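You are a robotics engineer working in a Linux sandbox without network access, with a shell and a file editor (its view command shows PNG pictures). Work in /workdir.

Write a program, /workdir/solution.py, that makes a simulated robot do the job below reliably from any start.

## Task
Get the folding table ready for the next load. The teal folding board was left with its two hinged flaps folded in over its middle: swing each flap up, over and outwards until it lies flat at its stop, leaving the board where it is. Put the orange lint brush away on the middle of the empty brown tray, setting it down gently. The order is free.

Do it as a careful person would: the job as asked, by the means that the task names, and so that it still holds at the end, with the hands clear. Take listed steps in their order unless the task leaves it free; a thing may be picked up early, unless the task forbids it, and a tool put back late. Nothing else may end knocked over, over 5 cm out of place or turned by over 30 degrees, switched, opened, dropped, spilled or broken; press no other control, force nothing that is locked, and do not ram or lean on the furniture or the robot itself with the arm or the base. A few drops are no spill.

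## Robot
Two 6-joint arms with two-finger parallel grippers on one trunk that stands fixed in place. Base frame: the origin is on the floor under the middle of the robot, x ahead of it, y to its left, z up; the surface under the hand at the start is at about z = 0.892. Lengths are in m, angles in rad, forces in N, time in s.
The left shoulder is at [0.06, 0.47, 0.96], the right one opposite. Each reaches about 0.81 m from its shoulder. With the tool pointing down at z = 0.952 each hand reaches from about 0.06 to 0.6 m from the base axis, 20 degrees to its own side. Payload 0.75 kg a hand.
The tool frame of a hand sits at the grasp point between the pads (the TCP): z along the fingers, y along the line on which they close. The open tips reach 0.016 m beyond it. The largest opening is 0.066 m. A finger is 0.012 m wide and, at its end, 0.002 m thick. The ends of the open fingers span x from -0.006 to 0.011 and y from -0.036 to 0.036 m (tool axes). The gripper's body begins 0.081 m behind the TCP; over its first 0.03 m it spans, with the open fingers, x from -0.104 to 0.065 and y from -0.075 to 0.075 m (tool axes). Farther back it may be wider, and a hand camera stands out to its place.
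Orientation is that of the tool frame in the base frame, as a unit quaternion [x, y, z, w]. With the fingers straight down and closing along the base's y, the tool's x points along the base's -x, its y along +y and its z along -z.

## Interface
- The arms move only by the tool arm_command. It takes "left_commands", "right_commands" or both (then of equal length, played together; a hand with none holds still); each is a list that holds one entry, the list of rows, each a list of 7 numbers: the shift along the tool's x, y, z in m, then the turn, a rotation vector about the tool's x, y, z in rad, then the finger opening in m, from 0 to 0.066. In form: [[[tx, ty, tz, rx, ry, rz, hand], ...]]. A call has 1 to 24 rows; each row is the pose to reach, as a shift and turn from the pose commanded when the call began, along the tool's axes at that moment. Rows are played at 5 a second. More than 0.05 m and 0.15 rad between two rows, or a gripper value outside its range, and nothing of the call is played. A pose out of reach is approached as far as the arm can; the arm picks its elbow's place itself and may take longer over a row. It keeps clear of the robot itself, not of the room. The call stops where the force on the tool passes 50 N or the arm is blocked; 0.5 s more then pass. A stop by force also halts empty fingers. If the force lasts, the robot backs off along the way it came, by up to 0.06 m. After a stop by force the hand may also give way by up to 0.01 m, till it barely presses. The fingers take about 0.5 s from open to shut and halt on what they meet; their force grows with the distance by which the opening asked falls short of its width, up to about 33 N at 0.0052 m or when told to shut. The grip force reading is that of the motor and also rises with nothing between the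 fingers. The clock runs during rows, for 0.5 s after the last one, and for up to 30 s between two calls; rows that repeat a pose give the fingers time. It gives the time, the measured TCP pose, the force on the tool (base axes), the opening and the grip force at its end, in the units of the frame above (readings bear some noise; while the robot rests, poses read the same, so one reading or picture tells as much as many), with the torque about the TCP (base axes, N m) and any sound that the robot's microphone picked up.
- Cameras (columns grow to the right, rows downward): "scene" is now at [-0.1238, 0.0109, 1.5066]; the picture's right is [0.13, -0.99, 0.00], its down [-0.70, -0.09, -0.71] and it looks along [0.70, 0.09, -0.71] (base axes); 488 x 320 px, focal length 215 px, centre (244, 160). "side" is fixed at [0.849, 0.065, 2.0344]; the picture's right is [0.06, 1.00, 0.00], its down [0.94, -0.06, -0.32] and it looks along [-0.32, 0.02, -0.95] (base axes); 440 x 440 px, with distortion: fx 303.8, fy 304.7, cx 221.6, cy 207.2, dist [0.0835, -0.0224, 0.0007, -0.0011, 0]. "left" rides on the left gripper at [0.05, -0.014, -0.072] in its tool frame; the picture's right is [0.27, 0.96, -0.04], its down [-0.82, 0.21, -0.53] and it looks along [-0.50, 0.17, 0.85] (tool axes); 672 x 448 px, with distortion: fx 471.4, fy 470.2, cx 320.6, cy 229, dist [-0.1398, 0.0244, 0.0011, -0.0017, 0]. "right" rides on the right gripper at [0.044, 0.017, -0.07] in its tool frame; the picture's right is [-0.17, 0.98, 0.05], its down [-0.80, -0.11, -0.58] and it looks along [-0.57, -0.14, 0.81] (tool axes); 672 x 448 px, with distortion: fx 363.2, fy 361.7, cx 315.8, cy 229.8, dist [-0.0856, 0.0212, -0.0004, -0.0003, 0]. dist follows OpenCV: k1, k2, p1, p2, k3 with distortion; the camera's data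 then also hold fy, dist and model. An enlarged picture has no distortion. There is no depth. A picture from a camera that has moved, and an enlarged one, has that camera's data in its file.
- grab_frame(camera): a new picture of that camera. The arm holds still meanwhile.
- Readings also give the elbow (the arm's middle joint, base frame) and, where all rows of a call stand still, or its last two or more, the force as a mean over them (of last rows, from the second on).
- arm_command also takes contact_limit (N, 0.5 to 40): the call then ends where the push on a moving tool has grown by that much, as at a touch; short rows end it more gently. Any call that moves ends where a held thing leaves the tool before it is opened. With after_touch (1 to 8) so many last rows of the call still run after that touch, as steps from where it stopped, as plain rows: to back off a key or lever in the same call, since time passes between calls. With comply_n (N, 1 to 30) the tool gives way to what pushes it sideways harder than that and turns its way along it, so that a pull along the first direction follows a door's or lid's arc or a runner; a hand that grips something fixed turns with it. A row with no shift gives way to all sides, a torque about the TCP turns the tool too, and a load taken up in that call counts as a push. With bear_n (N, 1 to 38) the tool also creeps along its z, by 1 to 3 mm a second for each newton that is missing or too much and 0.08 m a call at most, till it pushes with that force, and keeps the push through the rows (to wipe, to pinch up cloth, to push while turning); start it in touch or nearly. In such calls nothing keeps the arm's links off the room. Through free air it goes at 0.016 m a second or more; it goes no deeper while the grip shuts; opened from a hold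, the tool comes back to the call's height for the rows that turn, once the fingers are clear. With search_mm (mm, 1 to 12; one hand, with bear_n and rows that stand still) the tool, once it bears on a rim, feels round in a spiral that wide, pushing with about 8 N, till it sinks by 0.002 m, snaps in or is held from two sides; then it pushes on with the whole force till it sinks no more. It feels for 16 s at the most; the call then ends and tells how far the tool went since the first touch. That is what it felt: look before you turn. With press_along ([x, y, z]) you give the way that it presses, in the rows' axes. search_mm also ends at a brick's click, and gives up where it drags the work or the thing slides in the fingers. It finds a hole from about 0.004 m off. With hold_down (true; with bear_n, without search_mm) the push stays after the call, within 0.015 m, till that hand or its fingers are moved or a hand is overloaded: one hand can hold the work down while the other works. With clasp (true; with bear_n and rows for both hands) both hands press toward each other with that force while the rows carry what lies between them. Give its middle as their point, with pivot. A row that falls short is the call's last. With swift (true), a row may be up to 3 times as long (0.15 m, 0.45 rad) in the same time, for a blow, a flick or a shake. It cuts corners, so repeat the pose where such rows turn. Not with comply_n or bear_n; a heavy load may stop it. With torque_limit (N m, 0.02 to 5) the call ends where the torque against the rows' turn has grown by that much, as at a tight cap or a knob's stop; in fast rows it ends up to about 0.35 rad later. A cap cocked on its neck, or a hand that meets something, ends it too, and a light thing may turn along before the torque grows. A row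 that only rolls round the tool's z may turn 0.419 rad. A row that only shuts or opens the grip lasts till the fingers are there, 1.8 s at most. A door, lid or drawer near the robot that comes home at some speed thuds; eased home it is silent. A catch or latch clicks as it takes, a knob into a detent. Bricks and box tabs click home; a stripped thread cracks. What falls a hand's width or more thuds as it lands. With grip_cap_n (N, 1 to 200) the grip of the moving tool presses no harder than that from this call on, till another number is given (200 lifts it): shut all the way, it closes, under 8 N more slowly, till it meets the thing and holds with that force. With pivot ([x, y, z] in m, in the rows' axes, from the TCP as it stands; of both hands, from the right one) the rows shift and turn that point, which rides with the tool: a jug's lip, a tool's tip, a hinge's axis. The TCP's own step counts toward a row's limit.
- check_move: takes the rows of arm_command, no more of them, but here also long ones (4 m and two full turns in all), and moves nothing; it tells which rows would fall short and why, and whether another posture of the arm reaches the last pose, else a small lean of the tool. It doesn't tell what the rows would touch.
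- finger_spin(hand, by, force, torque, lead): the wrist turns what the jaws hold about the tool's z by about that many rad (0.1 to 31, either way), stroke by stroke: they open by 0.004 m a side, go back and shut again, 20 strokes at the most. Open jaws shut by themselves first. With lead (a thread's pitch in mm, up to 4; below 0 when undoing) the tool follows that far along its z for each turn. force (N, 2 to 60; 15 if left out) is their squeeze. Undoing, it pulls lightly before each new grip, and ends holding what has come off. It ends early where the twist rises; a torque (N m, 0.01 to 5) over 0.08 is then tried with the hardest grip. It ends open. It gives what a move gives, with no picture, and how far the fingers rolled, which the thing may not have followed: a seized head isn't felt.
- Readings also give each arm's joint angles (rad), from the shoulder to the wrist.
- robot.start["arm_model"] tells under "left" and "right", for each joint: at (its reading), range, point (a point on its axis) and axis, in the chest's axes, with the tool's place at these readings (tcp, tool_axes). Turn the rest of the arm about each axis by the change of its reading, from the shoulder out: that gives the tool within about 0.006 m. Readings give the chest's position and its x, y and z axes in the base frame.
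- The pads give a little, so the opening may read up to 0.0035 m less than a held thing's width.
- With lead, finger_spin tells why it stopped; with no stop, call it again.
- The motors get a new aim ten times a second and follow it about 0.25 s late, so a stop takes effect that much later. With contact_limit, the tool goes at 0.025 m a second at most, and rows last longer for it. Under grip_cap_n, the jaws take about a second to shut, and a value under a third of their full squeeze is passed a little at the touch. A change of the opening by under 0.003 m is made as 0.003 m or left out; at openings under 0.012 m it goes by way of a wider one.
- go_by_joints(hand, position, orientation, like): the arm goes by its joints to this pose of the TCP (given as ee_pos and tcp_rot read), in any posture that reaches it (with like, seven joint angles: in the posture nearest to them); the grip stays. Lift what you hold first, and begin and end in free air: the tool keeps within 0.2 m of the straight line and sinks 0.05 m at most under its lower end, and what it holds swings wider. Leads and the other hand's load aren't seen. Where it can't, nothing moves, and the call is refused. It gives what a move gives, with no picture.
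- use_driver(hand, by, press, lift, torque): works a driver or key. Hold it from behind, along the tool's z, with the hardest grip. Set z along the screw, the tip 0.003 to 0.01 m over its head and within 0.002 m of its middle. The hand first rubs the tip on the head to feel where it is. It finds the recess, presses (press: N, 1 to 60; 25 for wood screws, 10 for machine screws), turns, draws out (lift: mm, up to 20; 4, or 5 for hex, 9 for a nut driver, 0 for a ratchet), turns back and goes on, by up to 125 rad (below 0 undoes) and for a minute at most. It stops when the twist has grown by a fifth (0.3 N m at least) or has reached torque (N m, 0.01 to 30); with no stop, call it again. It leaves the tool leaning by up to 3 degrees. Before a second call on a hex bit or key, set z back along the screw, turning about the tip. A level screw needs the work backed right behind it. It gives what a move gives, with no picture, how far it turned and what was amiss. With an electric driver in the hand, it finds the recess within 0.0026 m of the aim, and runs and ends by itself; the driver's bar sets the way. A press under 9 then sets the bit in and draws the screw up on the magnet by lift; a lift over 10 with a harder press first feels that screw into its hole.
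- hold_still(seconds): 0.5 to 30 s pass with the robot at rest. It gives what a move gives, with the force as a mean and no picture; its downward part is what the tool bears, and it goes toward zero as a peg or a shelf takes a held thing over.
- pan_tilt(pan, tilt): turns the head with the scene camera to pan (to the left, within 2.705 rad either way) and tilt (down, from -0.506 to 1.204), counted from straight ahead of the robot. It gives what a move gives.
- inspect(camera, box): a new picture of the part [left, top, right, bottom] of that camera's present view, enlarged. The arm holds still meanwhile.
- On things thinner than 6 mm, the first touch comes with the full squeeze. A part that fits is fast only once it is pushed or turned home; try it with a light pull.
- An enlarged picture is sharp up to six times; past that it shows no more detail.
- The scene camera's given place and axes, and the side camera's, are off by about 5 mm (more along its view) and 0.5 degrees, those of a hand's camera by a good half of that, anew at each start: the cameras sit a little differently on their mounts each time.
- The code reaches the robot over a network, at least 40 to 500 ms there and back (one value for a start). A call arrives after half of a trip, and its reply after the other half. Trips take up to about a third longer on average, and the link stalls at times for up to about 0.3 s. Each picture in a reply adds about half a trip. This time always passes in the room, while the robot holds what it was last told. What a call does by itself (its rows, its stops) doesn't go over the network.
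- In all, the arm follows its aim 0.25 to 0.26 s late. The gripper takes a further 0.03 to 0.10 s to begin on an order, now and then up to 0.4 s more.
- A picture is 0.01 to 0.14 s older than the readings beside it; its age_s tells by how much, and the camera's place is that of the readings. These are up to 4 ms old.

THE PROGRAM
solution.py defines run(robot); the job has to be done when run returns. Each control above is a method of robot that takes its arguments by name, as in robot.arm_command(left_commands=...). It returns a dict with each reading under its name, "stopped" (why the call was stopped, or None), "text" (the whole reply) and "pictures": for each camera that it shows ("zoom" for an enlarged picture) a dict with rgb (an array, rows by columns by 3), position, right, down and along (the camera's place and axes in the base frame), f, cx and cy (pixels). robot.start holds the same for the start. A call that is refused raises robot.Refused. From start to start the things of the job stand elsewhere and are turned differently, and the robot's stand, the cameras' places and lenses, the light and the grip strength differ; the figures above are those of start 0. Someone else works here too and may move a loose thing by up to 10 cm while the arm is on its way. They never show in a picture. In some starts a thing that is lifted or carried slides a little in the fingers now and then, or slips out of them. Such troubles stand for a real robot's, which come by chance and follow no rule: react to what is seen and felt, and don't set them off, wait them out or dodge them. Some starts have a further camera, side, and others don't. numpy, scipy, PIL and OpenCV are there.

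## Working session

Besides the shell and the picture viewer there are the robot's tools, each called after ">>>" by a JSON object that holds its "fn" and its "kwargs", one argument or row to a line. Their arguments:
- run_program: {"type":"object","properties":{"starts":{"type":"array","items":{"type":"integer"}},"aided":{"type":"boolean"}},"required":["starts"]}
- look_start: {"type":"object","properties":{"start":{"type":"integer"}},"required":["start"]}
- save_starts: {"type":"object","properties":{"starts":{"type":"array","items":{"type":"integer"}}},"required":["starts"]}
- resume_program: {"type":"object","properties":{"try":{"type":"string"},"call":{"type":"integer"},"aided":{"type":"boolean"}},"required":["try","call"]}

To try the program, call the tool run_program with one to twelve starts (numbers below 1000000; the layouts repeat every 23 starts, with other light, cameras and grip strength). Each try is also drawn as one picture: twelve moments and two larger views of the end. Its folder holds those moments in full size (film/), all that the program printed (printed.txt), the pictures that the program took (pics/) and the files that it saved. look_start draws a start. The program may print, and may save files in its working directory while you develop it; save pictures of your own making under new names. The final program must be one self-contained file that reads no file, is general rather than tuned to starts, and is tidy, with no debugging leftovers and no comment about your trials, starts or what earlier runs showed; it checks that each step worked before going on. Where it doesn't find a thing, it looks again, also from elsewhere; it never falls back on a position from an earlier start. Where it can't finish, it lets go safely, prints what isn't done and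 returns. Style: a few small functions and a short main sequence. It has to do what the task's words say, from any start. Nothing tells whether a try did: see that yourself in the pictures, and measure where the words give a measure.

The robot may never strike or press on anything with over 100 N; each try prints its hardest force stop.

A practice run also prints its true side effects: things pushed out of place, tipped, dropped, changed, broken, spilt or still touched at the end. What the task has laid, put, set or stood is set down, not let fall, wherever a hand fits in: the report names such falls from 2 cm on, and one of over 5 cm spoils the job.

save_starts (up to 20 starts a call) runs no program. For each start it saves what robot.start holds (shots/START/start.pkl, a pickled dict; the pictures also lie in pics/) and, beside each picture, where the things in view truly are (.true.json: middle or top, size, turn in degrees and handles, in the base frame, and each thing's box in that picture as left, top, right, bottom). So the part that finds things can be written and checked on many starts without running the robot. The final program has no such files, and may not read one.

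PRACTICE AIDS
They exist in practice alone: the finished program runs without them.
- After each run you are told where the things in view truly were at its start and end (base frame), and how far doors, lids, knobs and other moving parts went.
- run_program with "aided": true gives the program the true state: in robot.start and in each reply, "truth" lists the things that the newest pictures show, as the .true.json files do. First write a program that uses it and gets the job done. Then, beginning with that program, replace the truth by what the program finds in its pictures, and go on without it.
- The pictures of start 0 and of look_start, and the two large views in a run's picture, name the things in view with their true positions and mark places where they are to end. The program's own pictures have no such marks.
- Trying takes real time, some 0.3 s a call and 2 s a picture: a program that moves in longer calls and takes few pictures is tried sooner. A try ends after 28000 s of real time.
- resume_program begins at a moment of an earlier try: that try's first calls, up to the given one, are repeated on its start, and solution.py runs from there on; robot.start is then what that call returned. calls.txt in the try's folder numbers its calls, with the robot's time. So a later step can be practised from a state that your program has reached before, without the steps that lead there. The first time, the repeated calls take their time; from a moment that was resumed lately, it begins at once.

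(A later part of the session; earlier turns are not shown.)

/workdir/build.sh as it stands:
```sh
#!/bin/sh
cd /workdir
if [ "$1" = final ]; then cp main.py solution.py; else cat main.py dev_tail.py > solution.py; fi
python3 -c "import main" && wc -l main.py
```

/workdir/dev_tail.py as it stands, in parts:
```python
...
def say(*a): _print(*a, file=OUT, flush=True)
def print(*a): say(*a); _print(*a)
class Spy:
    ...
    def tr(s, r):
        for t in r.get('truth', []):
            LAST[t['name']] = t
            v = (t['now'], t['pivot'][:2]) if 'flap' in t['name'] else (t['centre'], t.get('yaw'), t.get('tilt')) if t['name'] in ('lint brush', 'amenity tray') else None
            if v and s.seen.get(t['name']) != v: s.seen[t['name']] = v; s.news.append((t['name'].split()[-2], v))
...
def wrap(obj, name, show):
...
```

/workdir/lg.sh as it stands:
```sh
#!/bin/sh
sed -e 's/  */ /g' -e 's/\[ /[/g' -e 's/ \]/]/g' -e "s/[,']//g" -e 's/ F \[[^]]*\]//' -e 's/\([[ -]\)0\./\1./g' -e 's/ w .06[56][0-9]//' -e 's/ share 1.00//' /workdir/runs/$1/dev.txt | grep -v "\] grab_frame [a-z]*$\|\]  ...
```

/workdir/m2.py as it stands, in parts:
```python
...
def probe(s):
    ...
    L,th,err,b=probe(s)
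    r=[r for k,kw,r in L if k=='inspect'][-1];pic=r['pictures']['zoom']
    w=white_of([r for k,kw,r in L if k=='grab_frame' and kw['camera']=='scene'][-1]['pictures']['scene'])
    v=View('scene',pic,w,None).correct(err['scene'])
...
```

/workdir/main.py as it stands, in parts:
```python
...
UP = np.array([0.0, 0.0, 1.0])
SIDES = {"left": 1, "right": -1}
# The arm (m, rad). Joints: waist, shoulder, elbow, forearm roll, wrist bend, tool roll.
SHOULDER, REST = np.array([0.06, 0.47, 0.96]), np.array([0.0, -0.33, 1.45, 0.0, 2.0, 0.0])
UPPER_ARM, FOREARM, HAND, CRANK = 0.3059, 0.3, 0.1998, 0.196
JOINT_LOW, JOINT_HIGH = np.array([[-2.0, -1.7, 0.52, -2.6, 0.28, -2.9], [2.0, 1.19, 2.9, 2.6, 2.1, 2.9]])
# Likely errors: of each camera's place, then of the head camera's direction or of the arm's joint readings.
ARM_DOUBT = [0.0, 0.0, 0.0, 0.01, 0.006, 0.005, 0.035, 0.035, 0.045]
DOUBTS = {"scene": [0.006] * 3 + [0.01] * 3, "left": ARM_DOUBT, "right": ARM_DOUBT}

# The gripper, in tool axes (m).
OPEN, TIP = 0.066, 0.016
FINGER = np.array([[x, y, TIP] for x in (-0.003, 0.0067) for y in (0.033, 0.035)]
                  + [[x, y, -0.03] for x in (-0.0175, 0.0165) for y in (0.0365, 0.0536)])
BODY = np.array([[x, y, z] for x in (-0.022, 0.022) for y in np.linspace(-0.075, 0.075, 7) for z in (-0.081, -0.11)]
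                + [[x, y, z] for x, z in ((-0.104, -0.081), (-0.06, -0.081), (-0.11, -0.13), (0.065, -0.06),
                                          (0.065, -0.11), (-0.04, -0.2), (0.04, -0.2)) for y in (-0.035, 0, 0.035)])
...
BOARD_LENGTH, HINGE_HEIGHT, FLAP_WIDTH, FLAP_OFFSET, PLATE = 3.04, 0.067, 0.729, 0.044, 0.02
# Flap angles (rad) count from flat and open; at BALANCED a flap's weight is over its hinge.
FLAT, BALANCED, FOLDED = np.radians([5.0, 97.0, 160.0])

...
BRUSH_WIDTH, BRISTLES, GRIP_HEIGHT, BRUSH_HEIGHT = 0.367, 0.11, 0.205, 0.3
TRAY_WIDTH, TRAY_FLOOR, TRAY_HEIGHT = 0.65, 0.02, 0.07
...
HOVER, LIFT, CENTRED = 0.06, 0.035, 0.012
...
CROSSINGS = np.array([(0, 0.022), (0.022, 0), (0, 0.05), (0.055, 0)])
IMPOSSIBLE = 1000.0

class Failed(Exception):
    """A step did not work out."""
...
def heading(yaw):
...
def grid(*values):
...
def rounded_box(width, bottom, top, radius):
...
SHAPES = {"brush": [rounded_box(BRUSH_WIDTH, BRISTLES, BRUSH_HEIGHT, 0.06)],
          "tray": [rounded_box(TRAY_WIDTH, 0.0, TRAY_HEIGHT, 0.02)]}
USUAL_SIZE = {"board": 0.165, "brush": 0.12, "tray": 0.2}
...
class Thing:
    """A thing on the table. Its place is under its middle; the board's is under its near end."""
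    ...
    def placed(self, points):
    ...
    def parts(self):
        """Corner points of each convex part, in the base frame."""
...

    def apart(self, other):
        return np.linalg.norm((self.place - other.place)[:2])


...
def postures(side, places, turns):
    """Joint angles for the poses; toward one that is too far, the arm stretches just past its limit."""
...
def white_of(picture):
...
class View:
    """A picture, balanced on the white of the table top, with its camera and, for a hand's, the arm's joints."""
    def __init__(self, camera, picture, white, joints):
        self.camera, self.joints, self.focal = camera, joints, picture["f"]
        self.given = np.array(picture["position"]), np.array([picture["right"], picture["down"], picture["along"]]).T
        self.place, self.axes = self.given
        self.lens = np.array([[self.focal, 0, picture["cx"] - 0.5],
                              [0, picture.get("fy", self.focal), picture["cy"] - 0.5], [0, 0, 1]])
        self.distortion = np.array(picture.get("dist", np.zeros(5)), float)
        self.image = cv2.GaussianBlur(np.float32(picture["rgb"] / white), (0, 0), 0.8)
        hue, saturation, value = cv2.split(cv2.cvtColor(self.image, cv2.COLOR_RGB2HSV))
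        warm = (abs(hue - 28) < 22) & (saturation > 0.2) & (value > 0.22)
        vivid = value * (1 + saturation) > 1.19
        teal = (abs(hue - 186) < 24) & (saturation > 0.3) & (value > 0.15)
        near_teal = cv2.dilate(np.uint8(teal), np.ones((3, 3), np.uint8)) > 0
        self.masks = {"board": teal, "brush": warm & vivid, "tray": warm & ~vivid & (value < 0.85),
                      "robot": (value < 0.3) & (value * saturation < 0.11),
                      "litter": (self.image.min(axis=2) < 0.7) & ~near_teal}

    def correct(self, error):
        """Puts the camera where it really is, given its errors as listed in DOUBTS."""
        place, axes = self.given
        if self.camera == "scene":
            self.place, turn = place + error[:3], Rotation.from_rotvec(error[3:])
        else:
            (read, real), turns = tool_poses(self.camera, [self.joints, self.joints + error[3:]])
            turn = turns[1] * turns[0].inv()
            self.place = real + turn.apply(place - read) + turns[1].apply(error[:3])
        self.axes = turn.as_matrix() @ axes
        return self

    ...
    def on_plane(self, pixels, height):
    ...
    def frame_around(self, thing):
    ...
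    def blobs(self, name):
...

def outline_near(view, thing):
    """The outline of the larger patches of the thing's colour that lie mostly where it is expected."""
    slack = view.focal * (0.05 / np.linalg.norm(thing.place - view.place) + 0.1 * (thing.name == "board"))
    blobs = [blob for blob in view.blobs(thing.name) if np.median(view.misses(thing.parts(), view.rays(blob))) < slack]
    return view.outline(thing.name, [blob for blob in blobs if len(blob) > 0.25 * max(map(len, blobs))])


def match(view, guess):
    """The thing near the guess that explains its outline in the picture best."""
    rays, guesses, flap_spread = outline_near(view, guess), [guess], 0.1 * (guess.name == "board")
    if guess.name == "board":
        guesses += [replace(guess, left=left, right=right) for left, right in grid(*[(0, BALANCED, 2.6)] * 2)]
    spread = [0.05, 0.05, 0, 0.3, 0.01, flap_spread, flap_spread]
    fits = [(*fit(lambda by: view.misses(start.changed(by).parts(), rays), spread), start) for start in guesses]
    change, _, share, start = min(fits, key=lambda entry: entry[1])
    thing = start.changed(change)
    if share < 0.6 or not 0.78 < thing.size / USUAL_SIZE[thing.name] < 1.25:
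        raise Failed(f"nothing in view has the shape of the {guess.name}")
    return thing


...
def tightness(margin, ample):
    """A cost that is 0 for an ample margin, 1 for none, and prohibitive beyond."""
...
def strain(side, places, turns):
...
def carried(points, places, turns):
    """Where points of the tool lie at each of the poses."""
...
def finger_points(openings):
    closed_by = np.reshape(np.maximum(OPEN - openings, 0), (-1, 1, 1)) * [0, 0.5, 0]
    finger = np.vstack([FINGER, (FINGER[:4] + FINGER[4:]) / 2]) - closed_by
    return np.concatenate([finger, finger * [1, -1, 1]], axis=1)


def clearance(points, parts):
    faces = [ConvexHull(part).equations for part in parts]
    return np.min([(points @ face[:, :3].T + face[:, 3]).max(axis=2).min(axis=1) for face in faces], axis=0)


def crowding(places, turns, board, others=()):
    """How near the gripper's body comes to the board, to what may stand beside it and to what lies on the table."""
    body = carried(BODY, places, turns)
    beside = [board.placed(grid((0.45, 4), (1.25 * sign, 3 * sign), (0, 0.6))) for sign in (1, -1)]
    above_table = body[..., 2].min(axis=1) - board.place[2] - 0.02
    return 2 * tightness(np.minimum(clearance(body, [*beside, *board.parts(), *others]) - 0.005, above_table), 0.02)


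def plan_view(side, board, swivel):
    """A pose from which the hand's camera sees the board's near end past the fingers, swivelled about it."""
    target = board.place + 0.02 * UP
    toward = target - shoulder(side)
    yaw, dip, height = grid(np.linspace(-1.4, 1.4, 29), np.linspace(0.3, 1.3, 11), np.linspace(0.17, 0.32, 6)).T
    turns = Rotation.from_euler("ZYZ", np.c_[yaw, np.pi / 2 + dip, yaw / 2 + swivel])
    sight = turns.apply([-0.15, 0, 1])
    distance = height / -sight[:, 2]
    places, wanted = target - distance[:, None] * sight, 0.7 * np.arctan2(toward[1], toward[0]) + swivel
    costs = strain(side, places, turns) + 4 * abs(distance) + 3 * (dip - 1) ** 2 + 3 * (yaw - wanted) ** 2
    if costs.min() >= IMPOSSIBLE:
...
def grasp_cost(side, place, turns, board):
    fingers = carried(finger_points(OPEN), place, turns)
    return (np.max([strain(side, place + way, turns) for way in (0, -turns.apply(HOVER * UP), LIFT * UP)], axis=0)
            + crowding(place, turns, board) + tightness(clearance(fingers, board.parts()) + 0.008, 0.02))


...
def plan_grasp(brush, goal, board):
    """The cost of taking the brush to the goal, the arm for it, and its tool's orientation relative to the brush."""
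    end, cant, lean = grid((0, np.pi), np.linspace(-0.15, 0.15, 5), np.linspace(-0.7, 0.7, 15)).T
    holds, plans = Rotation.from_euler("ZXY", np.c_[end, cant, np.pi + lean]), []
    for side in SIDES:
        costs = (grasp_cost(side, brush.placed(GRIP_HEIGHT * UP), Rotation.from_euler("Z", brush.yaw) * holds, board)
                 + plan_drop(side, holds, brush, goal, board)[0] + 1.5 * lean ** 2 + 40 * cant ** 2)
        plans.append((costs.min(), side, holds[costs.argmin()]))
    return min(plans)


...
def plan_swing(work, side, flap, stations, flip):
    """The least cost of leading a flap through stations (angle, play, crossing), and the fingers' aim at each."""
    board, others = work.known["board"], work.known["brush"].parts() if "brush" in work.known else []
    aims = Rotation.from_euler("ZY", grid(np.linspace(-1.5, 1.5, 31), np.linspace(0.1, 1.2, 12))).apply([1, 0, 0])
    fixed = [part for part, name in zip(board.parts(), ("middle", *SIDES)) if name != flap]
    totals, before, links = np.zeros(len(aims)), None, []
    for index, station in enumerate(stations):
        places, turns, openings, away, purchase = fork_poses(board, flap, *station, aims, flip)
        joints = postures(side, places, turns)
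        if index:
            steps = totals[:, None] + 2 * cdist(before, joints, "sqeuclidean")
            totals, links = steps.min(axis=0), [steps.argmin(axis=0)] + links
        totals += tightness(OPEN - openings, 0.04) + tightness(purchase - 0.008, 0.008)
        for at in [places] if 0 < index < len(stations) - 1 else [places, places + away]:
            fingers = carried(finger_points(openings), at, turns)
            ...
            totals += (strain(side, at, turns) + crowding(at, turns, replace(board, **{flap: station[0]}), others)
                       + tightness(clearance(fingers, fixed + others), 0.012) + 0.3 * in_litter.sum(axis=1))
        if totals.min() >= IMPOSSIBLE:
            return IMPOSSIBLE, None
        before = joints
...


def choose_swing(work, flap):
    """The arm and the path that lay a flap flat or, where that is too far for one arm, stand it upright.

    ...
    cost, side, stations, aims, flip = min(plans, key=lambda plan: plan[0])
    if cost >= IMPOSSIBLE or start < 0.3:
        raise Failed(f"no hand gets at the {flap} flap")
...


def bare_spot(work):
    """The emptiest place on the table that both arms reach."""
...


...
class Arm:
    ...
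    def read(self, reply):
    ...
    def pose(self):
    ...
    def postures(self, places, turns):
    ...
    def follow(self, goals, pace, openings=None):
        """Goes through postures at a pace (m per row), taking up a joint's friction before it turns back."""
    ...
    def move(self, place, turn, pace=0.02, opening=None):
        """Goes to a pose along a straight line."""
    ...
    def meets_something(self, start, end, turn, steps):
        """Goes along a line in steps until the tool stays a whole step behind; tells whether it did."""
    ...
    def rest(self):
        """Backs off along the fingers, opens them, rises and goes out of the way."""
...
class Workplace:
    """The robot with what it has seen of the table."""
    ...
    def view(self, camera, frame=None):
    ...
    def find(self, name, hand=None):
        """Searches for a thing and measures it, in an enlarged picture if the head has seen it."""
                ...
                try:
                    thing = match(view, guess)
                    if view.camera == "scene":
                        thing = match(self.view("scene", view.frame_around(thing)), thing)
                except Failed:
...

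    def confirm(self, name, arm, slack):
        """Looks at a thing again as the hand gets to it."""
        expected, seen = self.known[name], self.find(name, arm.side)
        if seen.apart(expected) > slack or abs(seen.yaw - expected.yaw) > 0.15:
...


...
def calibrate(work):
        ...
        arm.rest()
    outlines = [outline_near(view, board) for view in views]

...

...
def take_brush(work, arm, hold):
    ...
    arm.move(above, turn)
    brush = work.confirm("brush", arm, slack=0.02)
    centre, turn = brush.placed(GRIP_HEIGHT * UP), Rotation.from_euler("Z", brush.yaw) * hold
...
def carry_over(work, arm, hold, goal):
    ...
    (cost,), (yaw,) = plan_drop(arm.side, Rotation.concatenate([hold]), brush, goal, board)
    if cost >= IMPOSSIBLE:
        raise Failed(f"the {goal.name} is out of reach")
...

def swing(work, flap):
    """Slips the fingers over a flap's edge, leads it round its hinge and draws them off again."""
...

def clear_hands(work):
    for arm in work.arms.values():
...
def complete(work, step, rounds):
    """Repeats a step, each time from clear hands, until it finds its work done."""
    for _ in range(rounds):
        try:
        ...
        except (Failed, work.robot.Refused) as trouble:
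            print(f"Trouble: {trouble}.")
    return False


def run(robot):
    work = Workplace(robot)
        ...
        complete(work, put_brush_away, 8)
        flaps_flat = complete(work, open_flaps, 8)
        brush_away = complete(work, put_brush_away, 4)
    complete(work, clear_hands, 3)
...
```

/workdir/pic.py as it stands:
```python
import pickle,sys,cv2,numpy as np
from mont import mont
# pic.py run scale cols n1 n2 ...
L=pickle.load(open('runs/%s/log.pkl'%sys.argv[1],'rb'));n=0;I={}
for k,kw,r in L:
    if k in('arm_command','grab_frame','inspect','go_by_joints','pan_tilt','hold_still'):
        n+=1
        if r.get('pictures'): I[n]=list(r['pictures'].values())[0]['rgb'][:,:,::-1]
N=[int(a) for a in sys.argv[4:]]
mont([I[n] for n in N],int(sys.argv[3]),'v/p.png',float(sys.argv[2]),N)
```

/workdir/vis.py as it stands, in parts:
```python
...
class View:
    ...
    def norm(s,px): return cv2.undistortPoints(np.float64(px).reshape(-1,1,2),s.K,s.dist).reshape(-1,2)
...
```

View /workdir/v/p.png

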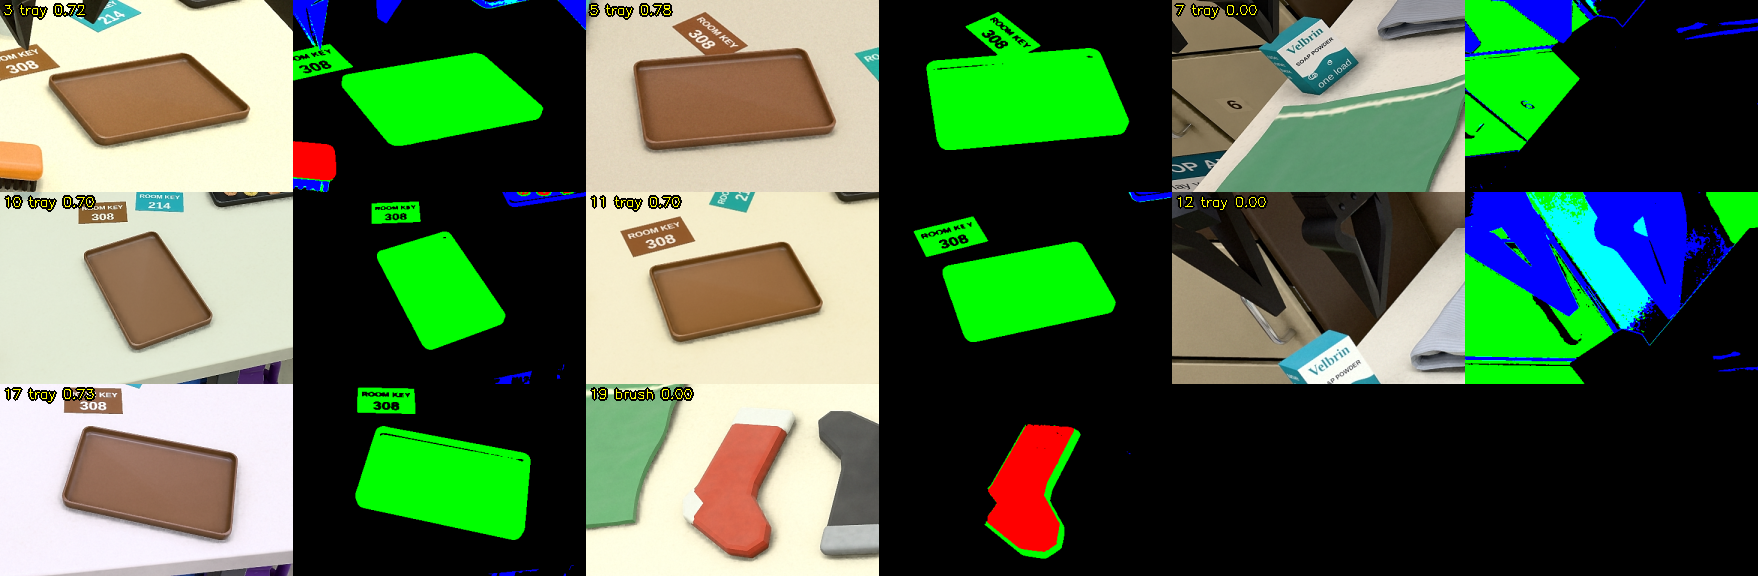

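```bash
cd /workdir && cat > probe3.py <<'E'
def _run(robot):
    global REST
    REST = np.array([0, -0.5, 1.5, 0, 1.75, 0])
    work = Workplace(robot); clear_hands(work); arm = work.arms['right']; say('rest', arm.joints)
    work.view('scene')
    for elbow, bend in ((0.8, .6), (0.52, .6), (0.46, .6), (0.42, .6), (0.38, .6), (0.34, .6), (0.3, .6), (0.6, .6), (0.6, .3), (0.5, .2), (0.44, .2), (0.4, .15)):
        q = np.array([0, 0.5, elbow, 0, bend, 0])
        try: arm.follow([q], 0.02)
        except Failed as e: say(e)
        say('E', elbow, bend, arm.joints)
    arm.rest()
E
cat main.py dev_tail.py probe3.py > solution.py
```

```text
(no output)
```

>>> {"fn": "run_program", "kwargs": {
  "starts": [3],
  "aided": true
}}

```text
start 3: the program ran to its end; ended at 50 s after 21 calls; force stops 0; side effects: none; picture: runs/011_start3/film.png
truly, at the start (base frame, m): folding board right flap middle [0.804, -0.463, 0.985], turned to 140.8 degrees (shut 0.0, open 160.0); folding board left flap middle [0.809, -0.391, 0.967], turned to 160.0 degrees (shut 0.0, open 160.0); lint brush middle [0.406, -0.514, 0.941], turned -128.0 degrees; amenity tray middle [0.416, -0.763, 0.93], turned -104.0 degrees; sock pair middle [0.411, -0.217, 0.933]; face cloth middle [0.49, 0.205, 0.926], its own corners [[0.643, 0.065, 0.926], [0.632, 0.342, 0.926], [0.35, 0.337, 0.929], [0.361, 0.06, 0.926]], 100% lying open; sock pair middle [0.428, -0.061, 0.933]
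truly, at the end (base frame, m): folding board right flap middle [0.804, -0.463, 0.985], turned to 140.8 degrees (shut 0.0, open 160.0); folding board left flap middle [0.809, -0.391, 0.967], turned to 160.0 degrees (shut 0.0, open 160.0); lint brush middle [0.406, -0.514, 0.941], turned -128.0 degrees; amenity tray middle [0.416, -0.763, 0.93], turned -104.0 degrees; sock pair middle [0.411, -0.217, 0.933]; room key card middle [0.557, -0.685, 0.924], turned -100.0 degrees; face cloth middle [0.49, 0.205, 0.926], its own corners [[0.643, 0.065, 0.926], [0.632, 0.342, 0.926], [0.35, 0.337, 0.929], [0.361, 0.06, 0.926]], 100% lying open
truly, parts that move: folding board right flap turns from 0 (shut) to 160 (open) degrees: 140.8 at the start, 140.8 to 140.8 on the way, 140.8 at the end; folding board left flap turns from 0 (shut) to 160 (open) degrees: 160 at the start, 160 to 160 on the way, 160 at the end
```

```bash
cd /workdir && ./lg.sh 011_start3 | grep -v " err "; python3 pic.py 011_start3 1.8 1 5
```

```text
rest [.002 -.478 1.496 .002 1.759 .002]
E .8 .6 [-.002 .504 .789 .003 .614 -.01]
E .52 .6 [. .497 .546 -.007 .588 .005]
E .46 .6 [-.003 .496 .468 .016 .602 -.012]
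E .42 .6 [. .504 .415 -.005 .602 .002]
E .38 .6 [-.002 .501 .387 .012 .592 -.009]
E .34 .6 [-.002 .492 .304 .012 .625 -.009]
E .3 .6 [-.002 .522 .253 .01 .625 -.007]
E .6 .6 [.003 .497 .6 -.003 .606 .003]
E .6 .3 [. .497 .579 -.005 .318 .002]
E .5 .2 [. .503 .496 -.007 .206 .005]
E .44 .2 [. .497 .482 -.005 .178 .002]
E .4 .15 [. .49 .44 .014 .126 -.016]
```

View /workdir/v/p.png

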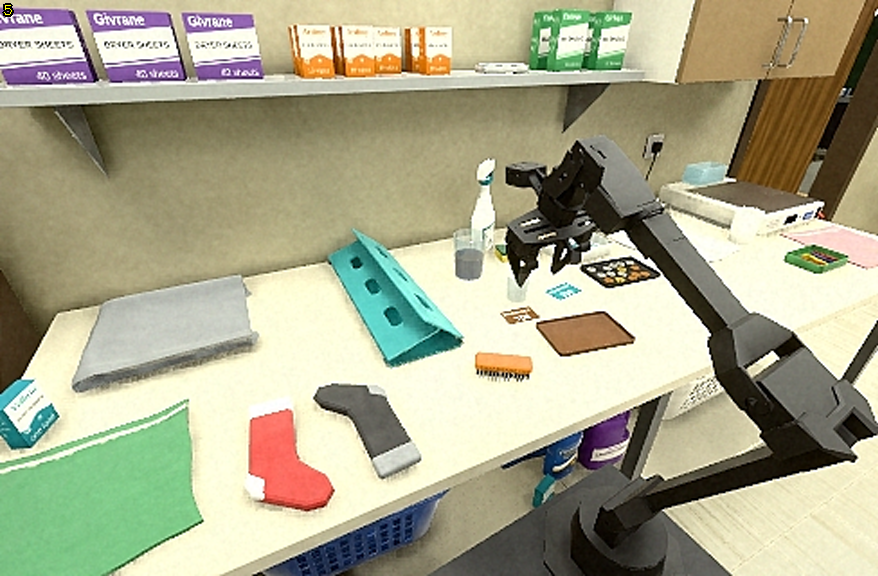

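```bash
cd /workdir && cp main.py main_008.py && cat > ed1.py <<'E'
s=open('main.py').read()
def rep(a,b,n=1):
    global s
    assert s.count(a)==n,(s.count(a),a)
    s=s.replace(a,b)
rep("np.array([0.0, -0.33, 1.45, 0.0, 2.0, 0.0])","np.array([0.0, -0.5, 1.43, 0.0, 1.75, 0.0])")
rep("[-2.0, -1.7, 0.52,","[-2.0, -1.7, 0.4,")
rep('"scene": [0.006] * 3 + [0.01] * 3','"scene": [0.005, 0.005, 0.008, 0.01, 0.01, 0.01]')
rep("OPEN, TIP = 0.066, 0.016","OPEN, TIP, TAPER = 0.066, 0.016, 0.23")
rep('''IMPOSSIBLE = 1000.0''','''# How far a cup may be slid, and how far its rim may stand over a flap's place: freely, and to be eased off by the flap.
NUDGE, OVERHANG, GRAZE = 0.042, 0.008, 0.018
IMPOSSIBLE = 1000.0''')
rep('''          "tray": [rounded_box(TRAY_WIDTH, 0.0, TRAY_HEIGHT, 0.02)]}''','''          "tray": [rounded_box(TRAY_WIDTH, 0.0, TRAY_HEIGHT, 0.02)],
          "cup": [np.array([(0.5 + 0.1 * z) * heading(yaw) + z * UP for yaw, z in grid(np.arange(0, 6.2, 0.2), (0, 1.4))])]}''')
rep('''    def apart(self, other):
        return np.linalg.norm((self.place - other.place)[:2])
''','''    def apart(self, other):
        return np.linalg.norm((self.place - other.place)[:2])
''')
rep('''        warm = (abs(hue - 28) < 22)''','''        red, _, blue = cv2.split(self.image)
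        warm = (abs(hue - 29) < 20)''')
rep('''                      "robot": (value''','''                      "cup": (abs(red - 0.7) < 0.18) & (abs(blue - 1.12 * red) < 0.1 * red),
                      "robot": (value''')
rep("place + error[:3], Rotation.from_rotvec(error[3:])","place + axes @ error[:3], Rotation.from_rotvec(axes @ error[3:])")
rep('''def outline_near(view, thing):
    """The outline of the larger patches of the thing's colour that lie mostly where it is expected."""
    slack = view.focal * (0.05 / np.linalg.norm(thing.place - view.place) + 0.1 * (thing.name == "board"))
''','''def detect_cups(view, table):
    """The small clear cups in a picture, each placed by the near half of its foot."""
    for blob in view.blobs("cup"):
        patch = np.float32(view.on_plane(blob, table)[:, :2])
        ranges = np.linalg.norm(patch - view.place[:2], axis=1)
        middle, radius = cv2.minEnclosingCircle(patch[ranges < ranges.min() + 0.023])
        if 0.019 < radius < 0.031 and cv2.contourArea(patch) > 0.0025:
            yield Thing("cup", np.array([*middle, table]), 0, 2 * radius)


def outline_near(view, thing, slack):
    """The outline of the larger patches of the thing's colour that lie mostly within the slack (m) around it."""
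    slack *= view.focal / np.linalg.norm(thing.place - view.place)
''')
rep('''def match(view, guess):
    """The thing near the guess that explains its outline in the picture best."""
    rays, guesses, flap_spread = outline_near(view, guess), [guess]''','''def match(view, guess, slack):
    """The thing near the guess that explains its outline in the picture best."""
    rays, guesses, flap_spread = outline_near(view, guess, slack), [guess]''')
rep('''    finger = np.vstack([FINGER, (FINGER[:4] + FINGER[4:]) / 2]) - closed_by''','''    finger = np.vstack([FINGER[:4] + share * (FINGER[4:] - FINGER[:4]) for share in np.linspace(0, 1.5, 11)]) - closed_by''')
rep('''def clearance(points, parts):
    faces = [ConvexHull(part).equations for part in parts]
    return np.min([(points @ face[:, :3].T + face[:, 3]).max(axis=2).min(axis=1) for face in faces], axis=0)


def crowding(places, turns, board, others=()):
    """How near the gripper's body comes to the board, to what may stand beside it and to what lies on the table."""
    body = carried(BODY, places, turns)
    beside = [board.placed(grid((0.45, 4), (1.25 * sign, 3 * sign), (0, 0.6))) for sign in (1, -1)]
    above_table = body[..., 2].min(axis=1) - board.place[2] - 0.02
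    return 2 * tightness(np.minimum(clearance(body, [*beside, *board.parts(), *others]) - 0.005, above_table), 0.02)
''','''def clearance(points, parts):
    """For rows of points: how far the nearest one stays outside the convex parts."""
    faces = [np.unique(ConvexHull(part).equations.round(5), axis=0) for part in parts]
    return np.min([(points @ face[:, :3].T + face[:, 3]).max(axis=-1).min(axis=-1) for face in faces], axis=0)


def intrusion(thing, board):
    """How far a thing stands out over the place that the open board takes up."""
    half = 0.5 + FLAP_WIDTH
    return -clearance(np.vstack(thing.parts()), [board.placed(grid((0, BOARD_LENGTH), (-half, half), (-1, 1)))])


def surroundings(board):
    """The room on either side of the open board, in which tall things may stand."""
    return [board.placed(grid((0.45, 4), (1.25 * sign, 3 * sign), (0, 0.6))) for sign in (1, -1)]


def crowding(places, turns, board, others):
    """How near the gripper's body comes to the board, to other parts and to what lies on the table."""
    body = carried(BODY, places, turns)
    above_table = body[..., 2].min(axis=1) - board.place[2] - 0.02
    return 2 * tightness(np.minimum(clearance(body, board.parts() + others) - 0.005, above_table), 0.02)
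''')
rep('''            + crowding(place, turns, board) + tightness(clearance(fingers, board.parts()) + 0.008, 0.02))''',
'''            + crowding(place, turns, board, surroundings(board))
            + tightness(clearance(fingers, board.parts()) + 0.002, 0.015))''')
rep("grid((0, np.pi), np.linspace(-0.15, 0.15, 5), np.linspace(-0.7, 0.7, 15))","grid((0, np.pi), np.linspace(-0.24, 0.24, 7), np.linspace(-0.9, 0.9, 19))")
rep('''    board, others = work.known["board"], work.known["brush"].parts() if "brush" in work.known else []
''','''    board = work.known["board"]
    others = surroundings(board) + work.obstacles()
''')
rep("+ tightness(clearance(fingers, fixed + others), 0.012) + 0.3 * in_litter.sum(axis=1))","+ 4 * tightness(clearance(fingers, fixed + others) - 0.003, 0.01) + 7 * in_litter.mean(axis=1))")
rep('''    if cost >= IMPOSSIBLE or start < 0.3:''','''    if cost >= IMPOSSIBLE:''')
rep('''def bare_spot(work):''','''def plan_nudge(work, cup, farthest):
    """The arm, the path and the orientation with which the side of a finger slides a cup off a flap's place."""
    board = work.known["board"]
    sign = np.sign((cup.place - board.place) @ heading(board.yaw + np.pi / 2))
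    askew, dip, height, lead, length = grid(np.linspace(-0.9, 0.9, 19), np.linspace(0.2, 0.7, 11), (0.027, 0.037),
                                            (0.005, 0.012), np.arange(0.006, NUDGE + 0.001, 0.003)).T
    turns = Rotation.from_euler("ZYZ", np.c_[board.yaw + askew + sign * TAPER, np.pi / 2 + dip, 0 * dip + sign * np.pi / 2])
    ways = Rotation.from_euler("Z", board.yaw + askew[:, None]).apply([0, sign, 0])
    finger = np.c_[0.007 + TAPER * lead, 0 * lead - sign * OPEN / 2, TIP - lead]
    touch = cup.place + height[:, None] * UP - ways * (cup.size / 2 + 0.003) - turns.apply(finger)
    path = np.array([touch - 0.015 * ways, touch + length[:, None] * ways])
    costs = (sum(crowding(at, turns, board, work.obstacles()) for at in path) + 100 * (length + height - 2 * lead)
             + 4 * tightness(GRAZE - intrusion(cup, board) + length * np.cos(askew), 0.016))
    costs = np.array([costs + sum(strain(side, at, turns) for at in path) for side in SIDES])
    side, best = np.unravel_index(costs.argmin(), costs.shape)
    if costs.min() >= IMPOSSIBLE or length[best] > farthest:
        raise Failed("a cup cannot be moved out of a flap's way")
    return list(work.arms.values())[side], path[:, best], turns[best]


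def bare_spot(work):''')
rep('''                    thing = match(view, guess)
                    if view.camera == "scene":
                        thing = match(self.view("scene", view.frame_around(thing)), thing)''','''                    thing = match(view, guess, 0.14 if name == "board" else 0.05)
                    if view.camera == "scene":
                        thing = match(self.view("scene", view.frame_around(thing)), thing, 0.015)''')
rep('''    def confirm(self, name, arm, slack):
        """Looks at a thing again as the hand gets to it."""
        expected, seen = self.known[name], self.find(name, arm.side)''','''    def obstacles(self):
        """A box around the brush, once it has been seen."""
        box = grid((-0.5, 0.5), (-BRUSH_WIDTH / 2, BRUSH_WIDTH / 2), (0, BRUSH_HEIGHT))
        return [self.known["brush"].placed(box)] if "brush" in self.known else []

    def confirm(self, name, slack, hand=None):
        """Looks at a thing again as the hand gets to it."""
        expected, seen = self.known[name], self.find(name, hand)''')
rep("outline_near(view, board) for","outline_near(view, board, 0.08) for")
rep('work.confirm("brush", arm, slack=0.02)','work.confirm("brush", 0.02, arm.side)')
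a=s.index('def swing(work, flap):');b=s.index('def clear_hands')
s=s[:a]+'''def make_room(work):
    """Tells whether the flaps' places are free of cups; if not, slides the cup just far enough."""
    board = replace(work.find("board"), left=0, right=0)
    cups = list(detect_cups(work.view("scene", work.overview.frame_around(board)), work.table))
    if not cups:
        work.known.pop("cup", None)
        return True
    work.known["cup"] = cup = max(cups, key=lambda cup: intrusion(cup, board))
    if intrusion(cup, board) < OVERHANG:
        return True
    arm, (start, end), turn = plan_nudge(work, cup, NUDGE - cup.apart(work.known.setdefault("cup at first", cup)))
    arm.move(start - turn.apply(0.08 * UP) + 0.1 * UP, turn, pace=0.03)
    arm.move(start - turn.apply(0.05 * UP), turn, pace=0.015)
    arm.move(start, turn, pace=0.006)
    arm.move(end, turn, pace=0.002)
    arm.move(start, turn, pace=0.006)
    return False


def swing(work, flap):
    """Slips the fingers over a flap's edge, leads it round its hinge and draws them off again."""
    arm, places, turns, openings, aways = choose_swing(work, flap)
    before = places[0] + aways[0]
    above = before - turns[0].apply(HOVER * UP) + 0.02 * UP
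    arm.move(above + 0.05 * UP, turns[0], pace=0.03)
    arm.move(above, turns[0])
    work.confirm("board", 0.008)
    arm.move(before, turns[0], pace=0.01, opening=openings[0])
    arm.move(places[0], turns[0], pace=0.005)
    for part in np.array_split(np.arange(1, len(places)), (len(places) + 1) // 3):
        arm.follow(arm.postures(places[part], turns[part]), 0.008, openings[part])
        if np.linalg.norm(arm.pose()[0] - places[part[-1]]) > 0.015:
            raise Failed(f"something holds the {flap} flap back")
    arm.move(places[-1] + aways[-1], turns[-1], pace=0.002)


def press(work, flap):
    """Eases a flap that has stopped just short down with a fingertip."""
    arm, places, turns, openings, _ = choose_swing(work, flap)
    arm.move(places[-1] + 0.1 * UP, turns[-1], pace=0.03, opening=openings[-1])
    arm.move(places[-1] + 0.045 * UP, turns[-1], pace=0.01)
    if arm.meets_something(places[-1] + 0.045 * UP, places[-1] + 0.003 * UP, turns[-1], steps=5):
        raise Failed(f"something lies under the {flap} flap")


def open_flaps(work):
    """Tells whether both flaps lie flat; if not, swings the uppermost one on."""
    board = work.find("board")
    raised = sorted((angle < NEARLY_FLAT, angle, flap) for flap in SIDES if (angle := getattr(board, flap)) > FLAT)
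    if not raised:
        return True
    for name in {"brush", "cup"} & set(work.known):
        if intrusion(work.known[name], board) > GRAZE:
            raise Failed(f"the {name} is in a flap's way")
    nearly_flat, _, flap = raised[0]
    (press if nearly_flat else swing)(work, flap)
    return False


'''+s[b:]
rep("FLAT, BALANCED, FOLDED = np.radians([5.0, 97.0, 160.0])","FLAT, NEARLY_FLAT, BALANCED, FOLDED = np.radians([4.0, 17.0, 97.0, 160.0])")
rep('''    """Repeats a step, each time from clear hands, until it finds its work done."""
    for _ in range(rounds):''','''    """Repeats a step, each time from clear hands, until it finds its work done or keeps meeting the same trouble."""
    troubles = []
    for _ in range(rounds):''')
rep('''            print(f"Trouble: {trouble}.")
''','''            print(f"Trouble: {trouble}.")
            troubles.append(str(trouble))
            if troubles.count(str(trouble)) == 3:
                break
''')
rep('''        flaps_flat = complete(work, open_flaps, 8)''','''        complete(work, make_room, 3)
        flaps_flat = complete(work, open_flaps, 9)''')
rep("brush_away = complete(work, put_brush_away, 4)","brush_away = complete(work, put_brush_away, 6)")
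open('main.py','w').write(s)
d=open('dev_tail.py').read()
d=d.replace("if t['name'] in ('lint brush', 'amenity tray')","if t['name'] in ('lint brush', 'amenity tray', 'dosing cup')")
d=d.replace("PL = []\n","""wrap(None, 'plan_nudge', lambda o, w, c, f: say('PLAN nudge', th(c), 'intr %.4f' % intrusion(c, w.known['board']), o[0].side, o[1][0], o[1][1], 'len %.3f' % (np.linalg.norm(o[1][1] - o[1][0]) - .015), np.degrees(o[2].as_euler('ZYZ')).round(), postures(o[0].side, o[1][1], o[2])))
wrap(None, 'make_room', lambda o, w: say('ROOM', o, *([th(w.known['cup']), 'intr %.4f' % intrusion(w.known['cup'], w.known['board'])] if 'cup' in w.known else [])))
PL = []
""")
open('dev_tail.py','w').write(d)
E
python3 ed1.py && ./build.sh && cat t_plan2.py && cat > t_nudge.py <<'E'
from m2 import *
import time
np.set_printoptions(precision=3,suppress=True,linewidth=200)
for s in (0,9,10,12,18):
    L,th,err,b=probe(s)
    class R: start=L[0][2]
    w=Workplace(R);w.known['board']=b
    pic=[r for k,kw,r in L if k=='inspect'][-1]['pictures']['zoom'];wh=white_of([r for k,kw,r in L if k=='grab_frame' and kw['camera']=='scene'][-1]['pictures']['scene'])
    cup=max(detect_cups(View('scene',pic,wh,None).correct(err['scene']),b.place[2]),key=lambda c:intrusion(c,b));t=time.time()
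    try:
        arm,path,turn=plan_nudge(w,cup,NUDGE+1e-6);l=np.linalg.norm(path[1]-path[0])-.015;way=(path[1]-path[0])/(l+.015)
        print(s,cup.place,'%.4f intr %.4f'%(cup.size,intrusion(cup,b)),arm.side,'len %.3f'%l,'after %.4f'%intrusion(replace(cup,place=cup.place+l*way),b),np.degrees(turn.as_euler('ZYZ')).round(),'z %.3f'%(path[0,2]-b.place[2]),postures(arm.side,path[1],turn),'%.1fs'%(time.time()-t))
    except Failed as e: print(s,intrusion(cup,b),e)
E
python3 t_nudge.py
```

```text
858 main.py
import pickle,sys,os,time,numpy as np,multiprocessing as mp
os.chdir('/tmp');sys.path.insert(0,'/workdir')
import solution as S,truth,vis
from solution import *
def one(s):
    out=[];S.say=lambda *a:out.append(' '.join(map(str,a)))
    class R: start=pickle.load(open(f'/workdir/shots/{s}/start.pkl','rb'))
    w=Workplace(R);th=truth.things(s);p,yaw,W=vis.true_board(th)
    b=Thing('board',p+0.015*W*heading(yaw),yaw,W);w.table=p[2]
    pic=R.start['pictures']['scene'];w.overview=View('scene',pic,white_of(pic),None)
    w.overview.masks['litter']&=cv2.dilate(cv2.morphologyEx(np.uint8(w.overview.masks['robot']),cv2.MORPH_OPEN,np.ones((3,3))),np.ones((7,7)))==0
    if 'v' in sys.argv[1]:
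      for side in SIDES:
        o=side[0]
        for sw in (-.55,0,.55):
            pl,t=plan_view(side,replace(b,place=b.place+0.03*UP),sw);d=t.apply(UP);o+=' %s y%d d%d'%((pl-p[2]*UP).round(2),np.degrees(np.arctan2(d[1],d[0])),np.degrees(np.arcsin(-d[2])))
        out.append(o)
    if 's' in sys.argv[1]:
      for flap in ('right','left'):
        for k in range(2):
            w.known['board']=b;t=time.time()
            try: arm,pl,tu,op,aw=S.choose_swing(w,flap)
            except Failed as e: out.append('FAILED '+str(e));break
            out[-1]+=' %.1fs'%(time.time()-t)
            if pl[-1][2]-p[2]<0.06: break
            b=replace(b,**{flap:BALANCED})
        b=replace(b,**{flap:0})
    return '\n'.join('%2d y=%.2f %s'%(s,p[1],o) for o in out)
if __name__=='__main__':
    with mp.Pool(4) as P: print('\n'.join(P.map(one,range(20))))
0 [0.757 0.151 0.891] 0.0500 intr 0.0150 left len 0.006 after 0.0091 [ -7. 116. -90.] z 0.068 [[-0.47   1.069  0.519  0.639  0.551 -2.294]] 0.4s
9 [ 0.704 -0.128  0.876] 0.0483 intr 0.0322 right len 0.033 after 0.0050 [ 19. 124. -90.] z 0.056 [[ 0.535  1.003  0.654 -0.324  0.547 -1.177]] 0.4s
10 0.04267319644047104 a cup cannot be moved out of a flap's way
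12 [ 0.685 -0.012  0.821] 0.0487 intr 0.0113 right len 0.006 after 0.0076 [ 43. 119. -90.] z 0.071 [[ 0.646  1.183  0.49   0.236  0.411 -1.839]] 0.4s
18 [ 0.661 -0.098  0.802] 0.0474 intr 0.0047 right len 0.006 after 0.0001 [ 24. 130. -90.] z 0.055 [[ 0.637  1.014  0.834 -0.373  0.462 -1.095]] 0.4s
```

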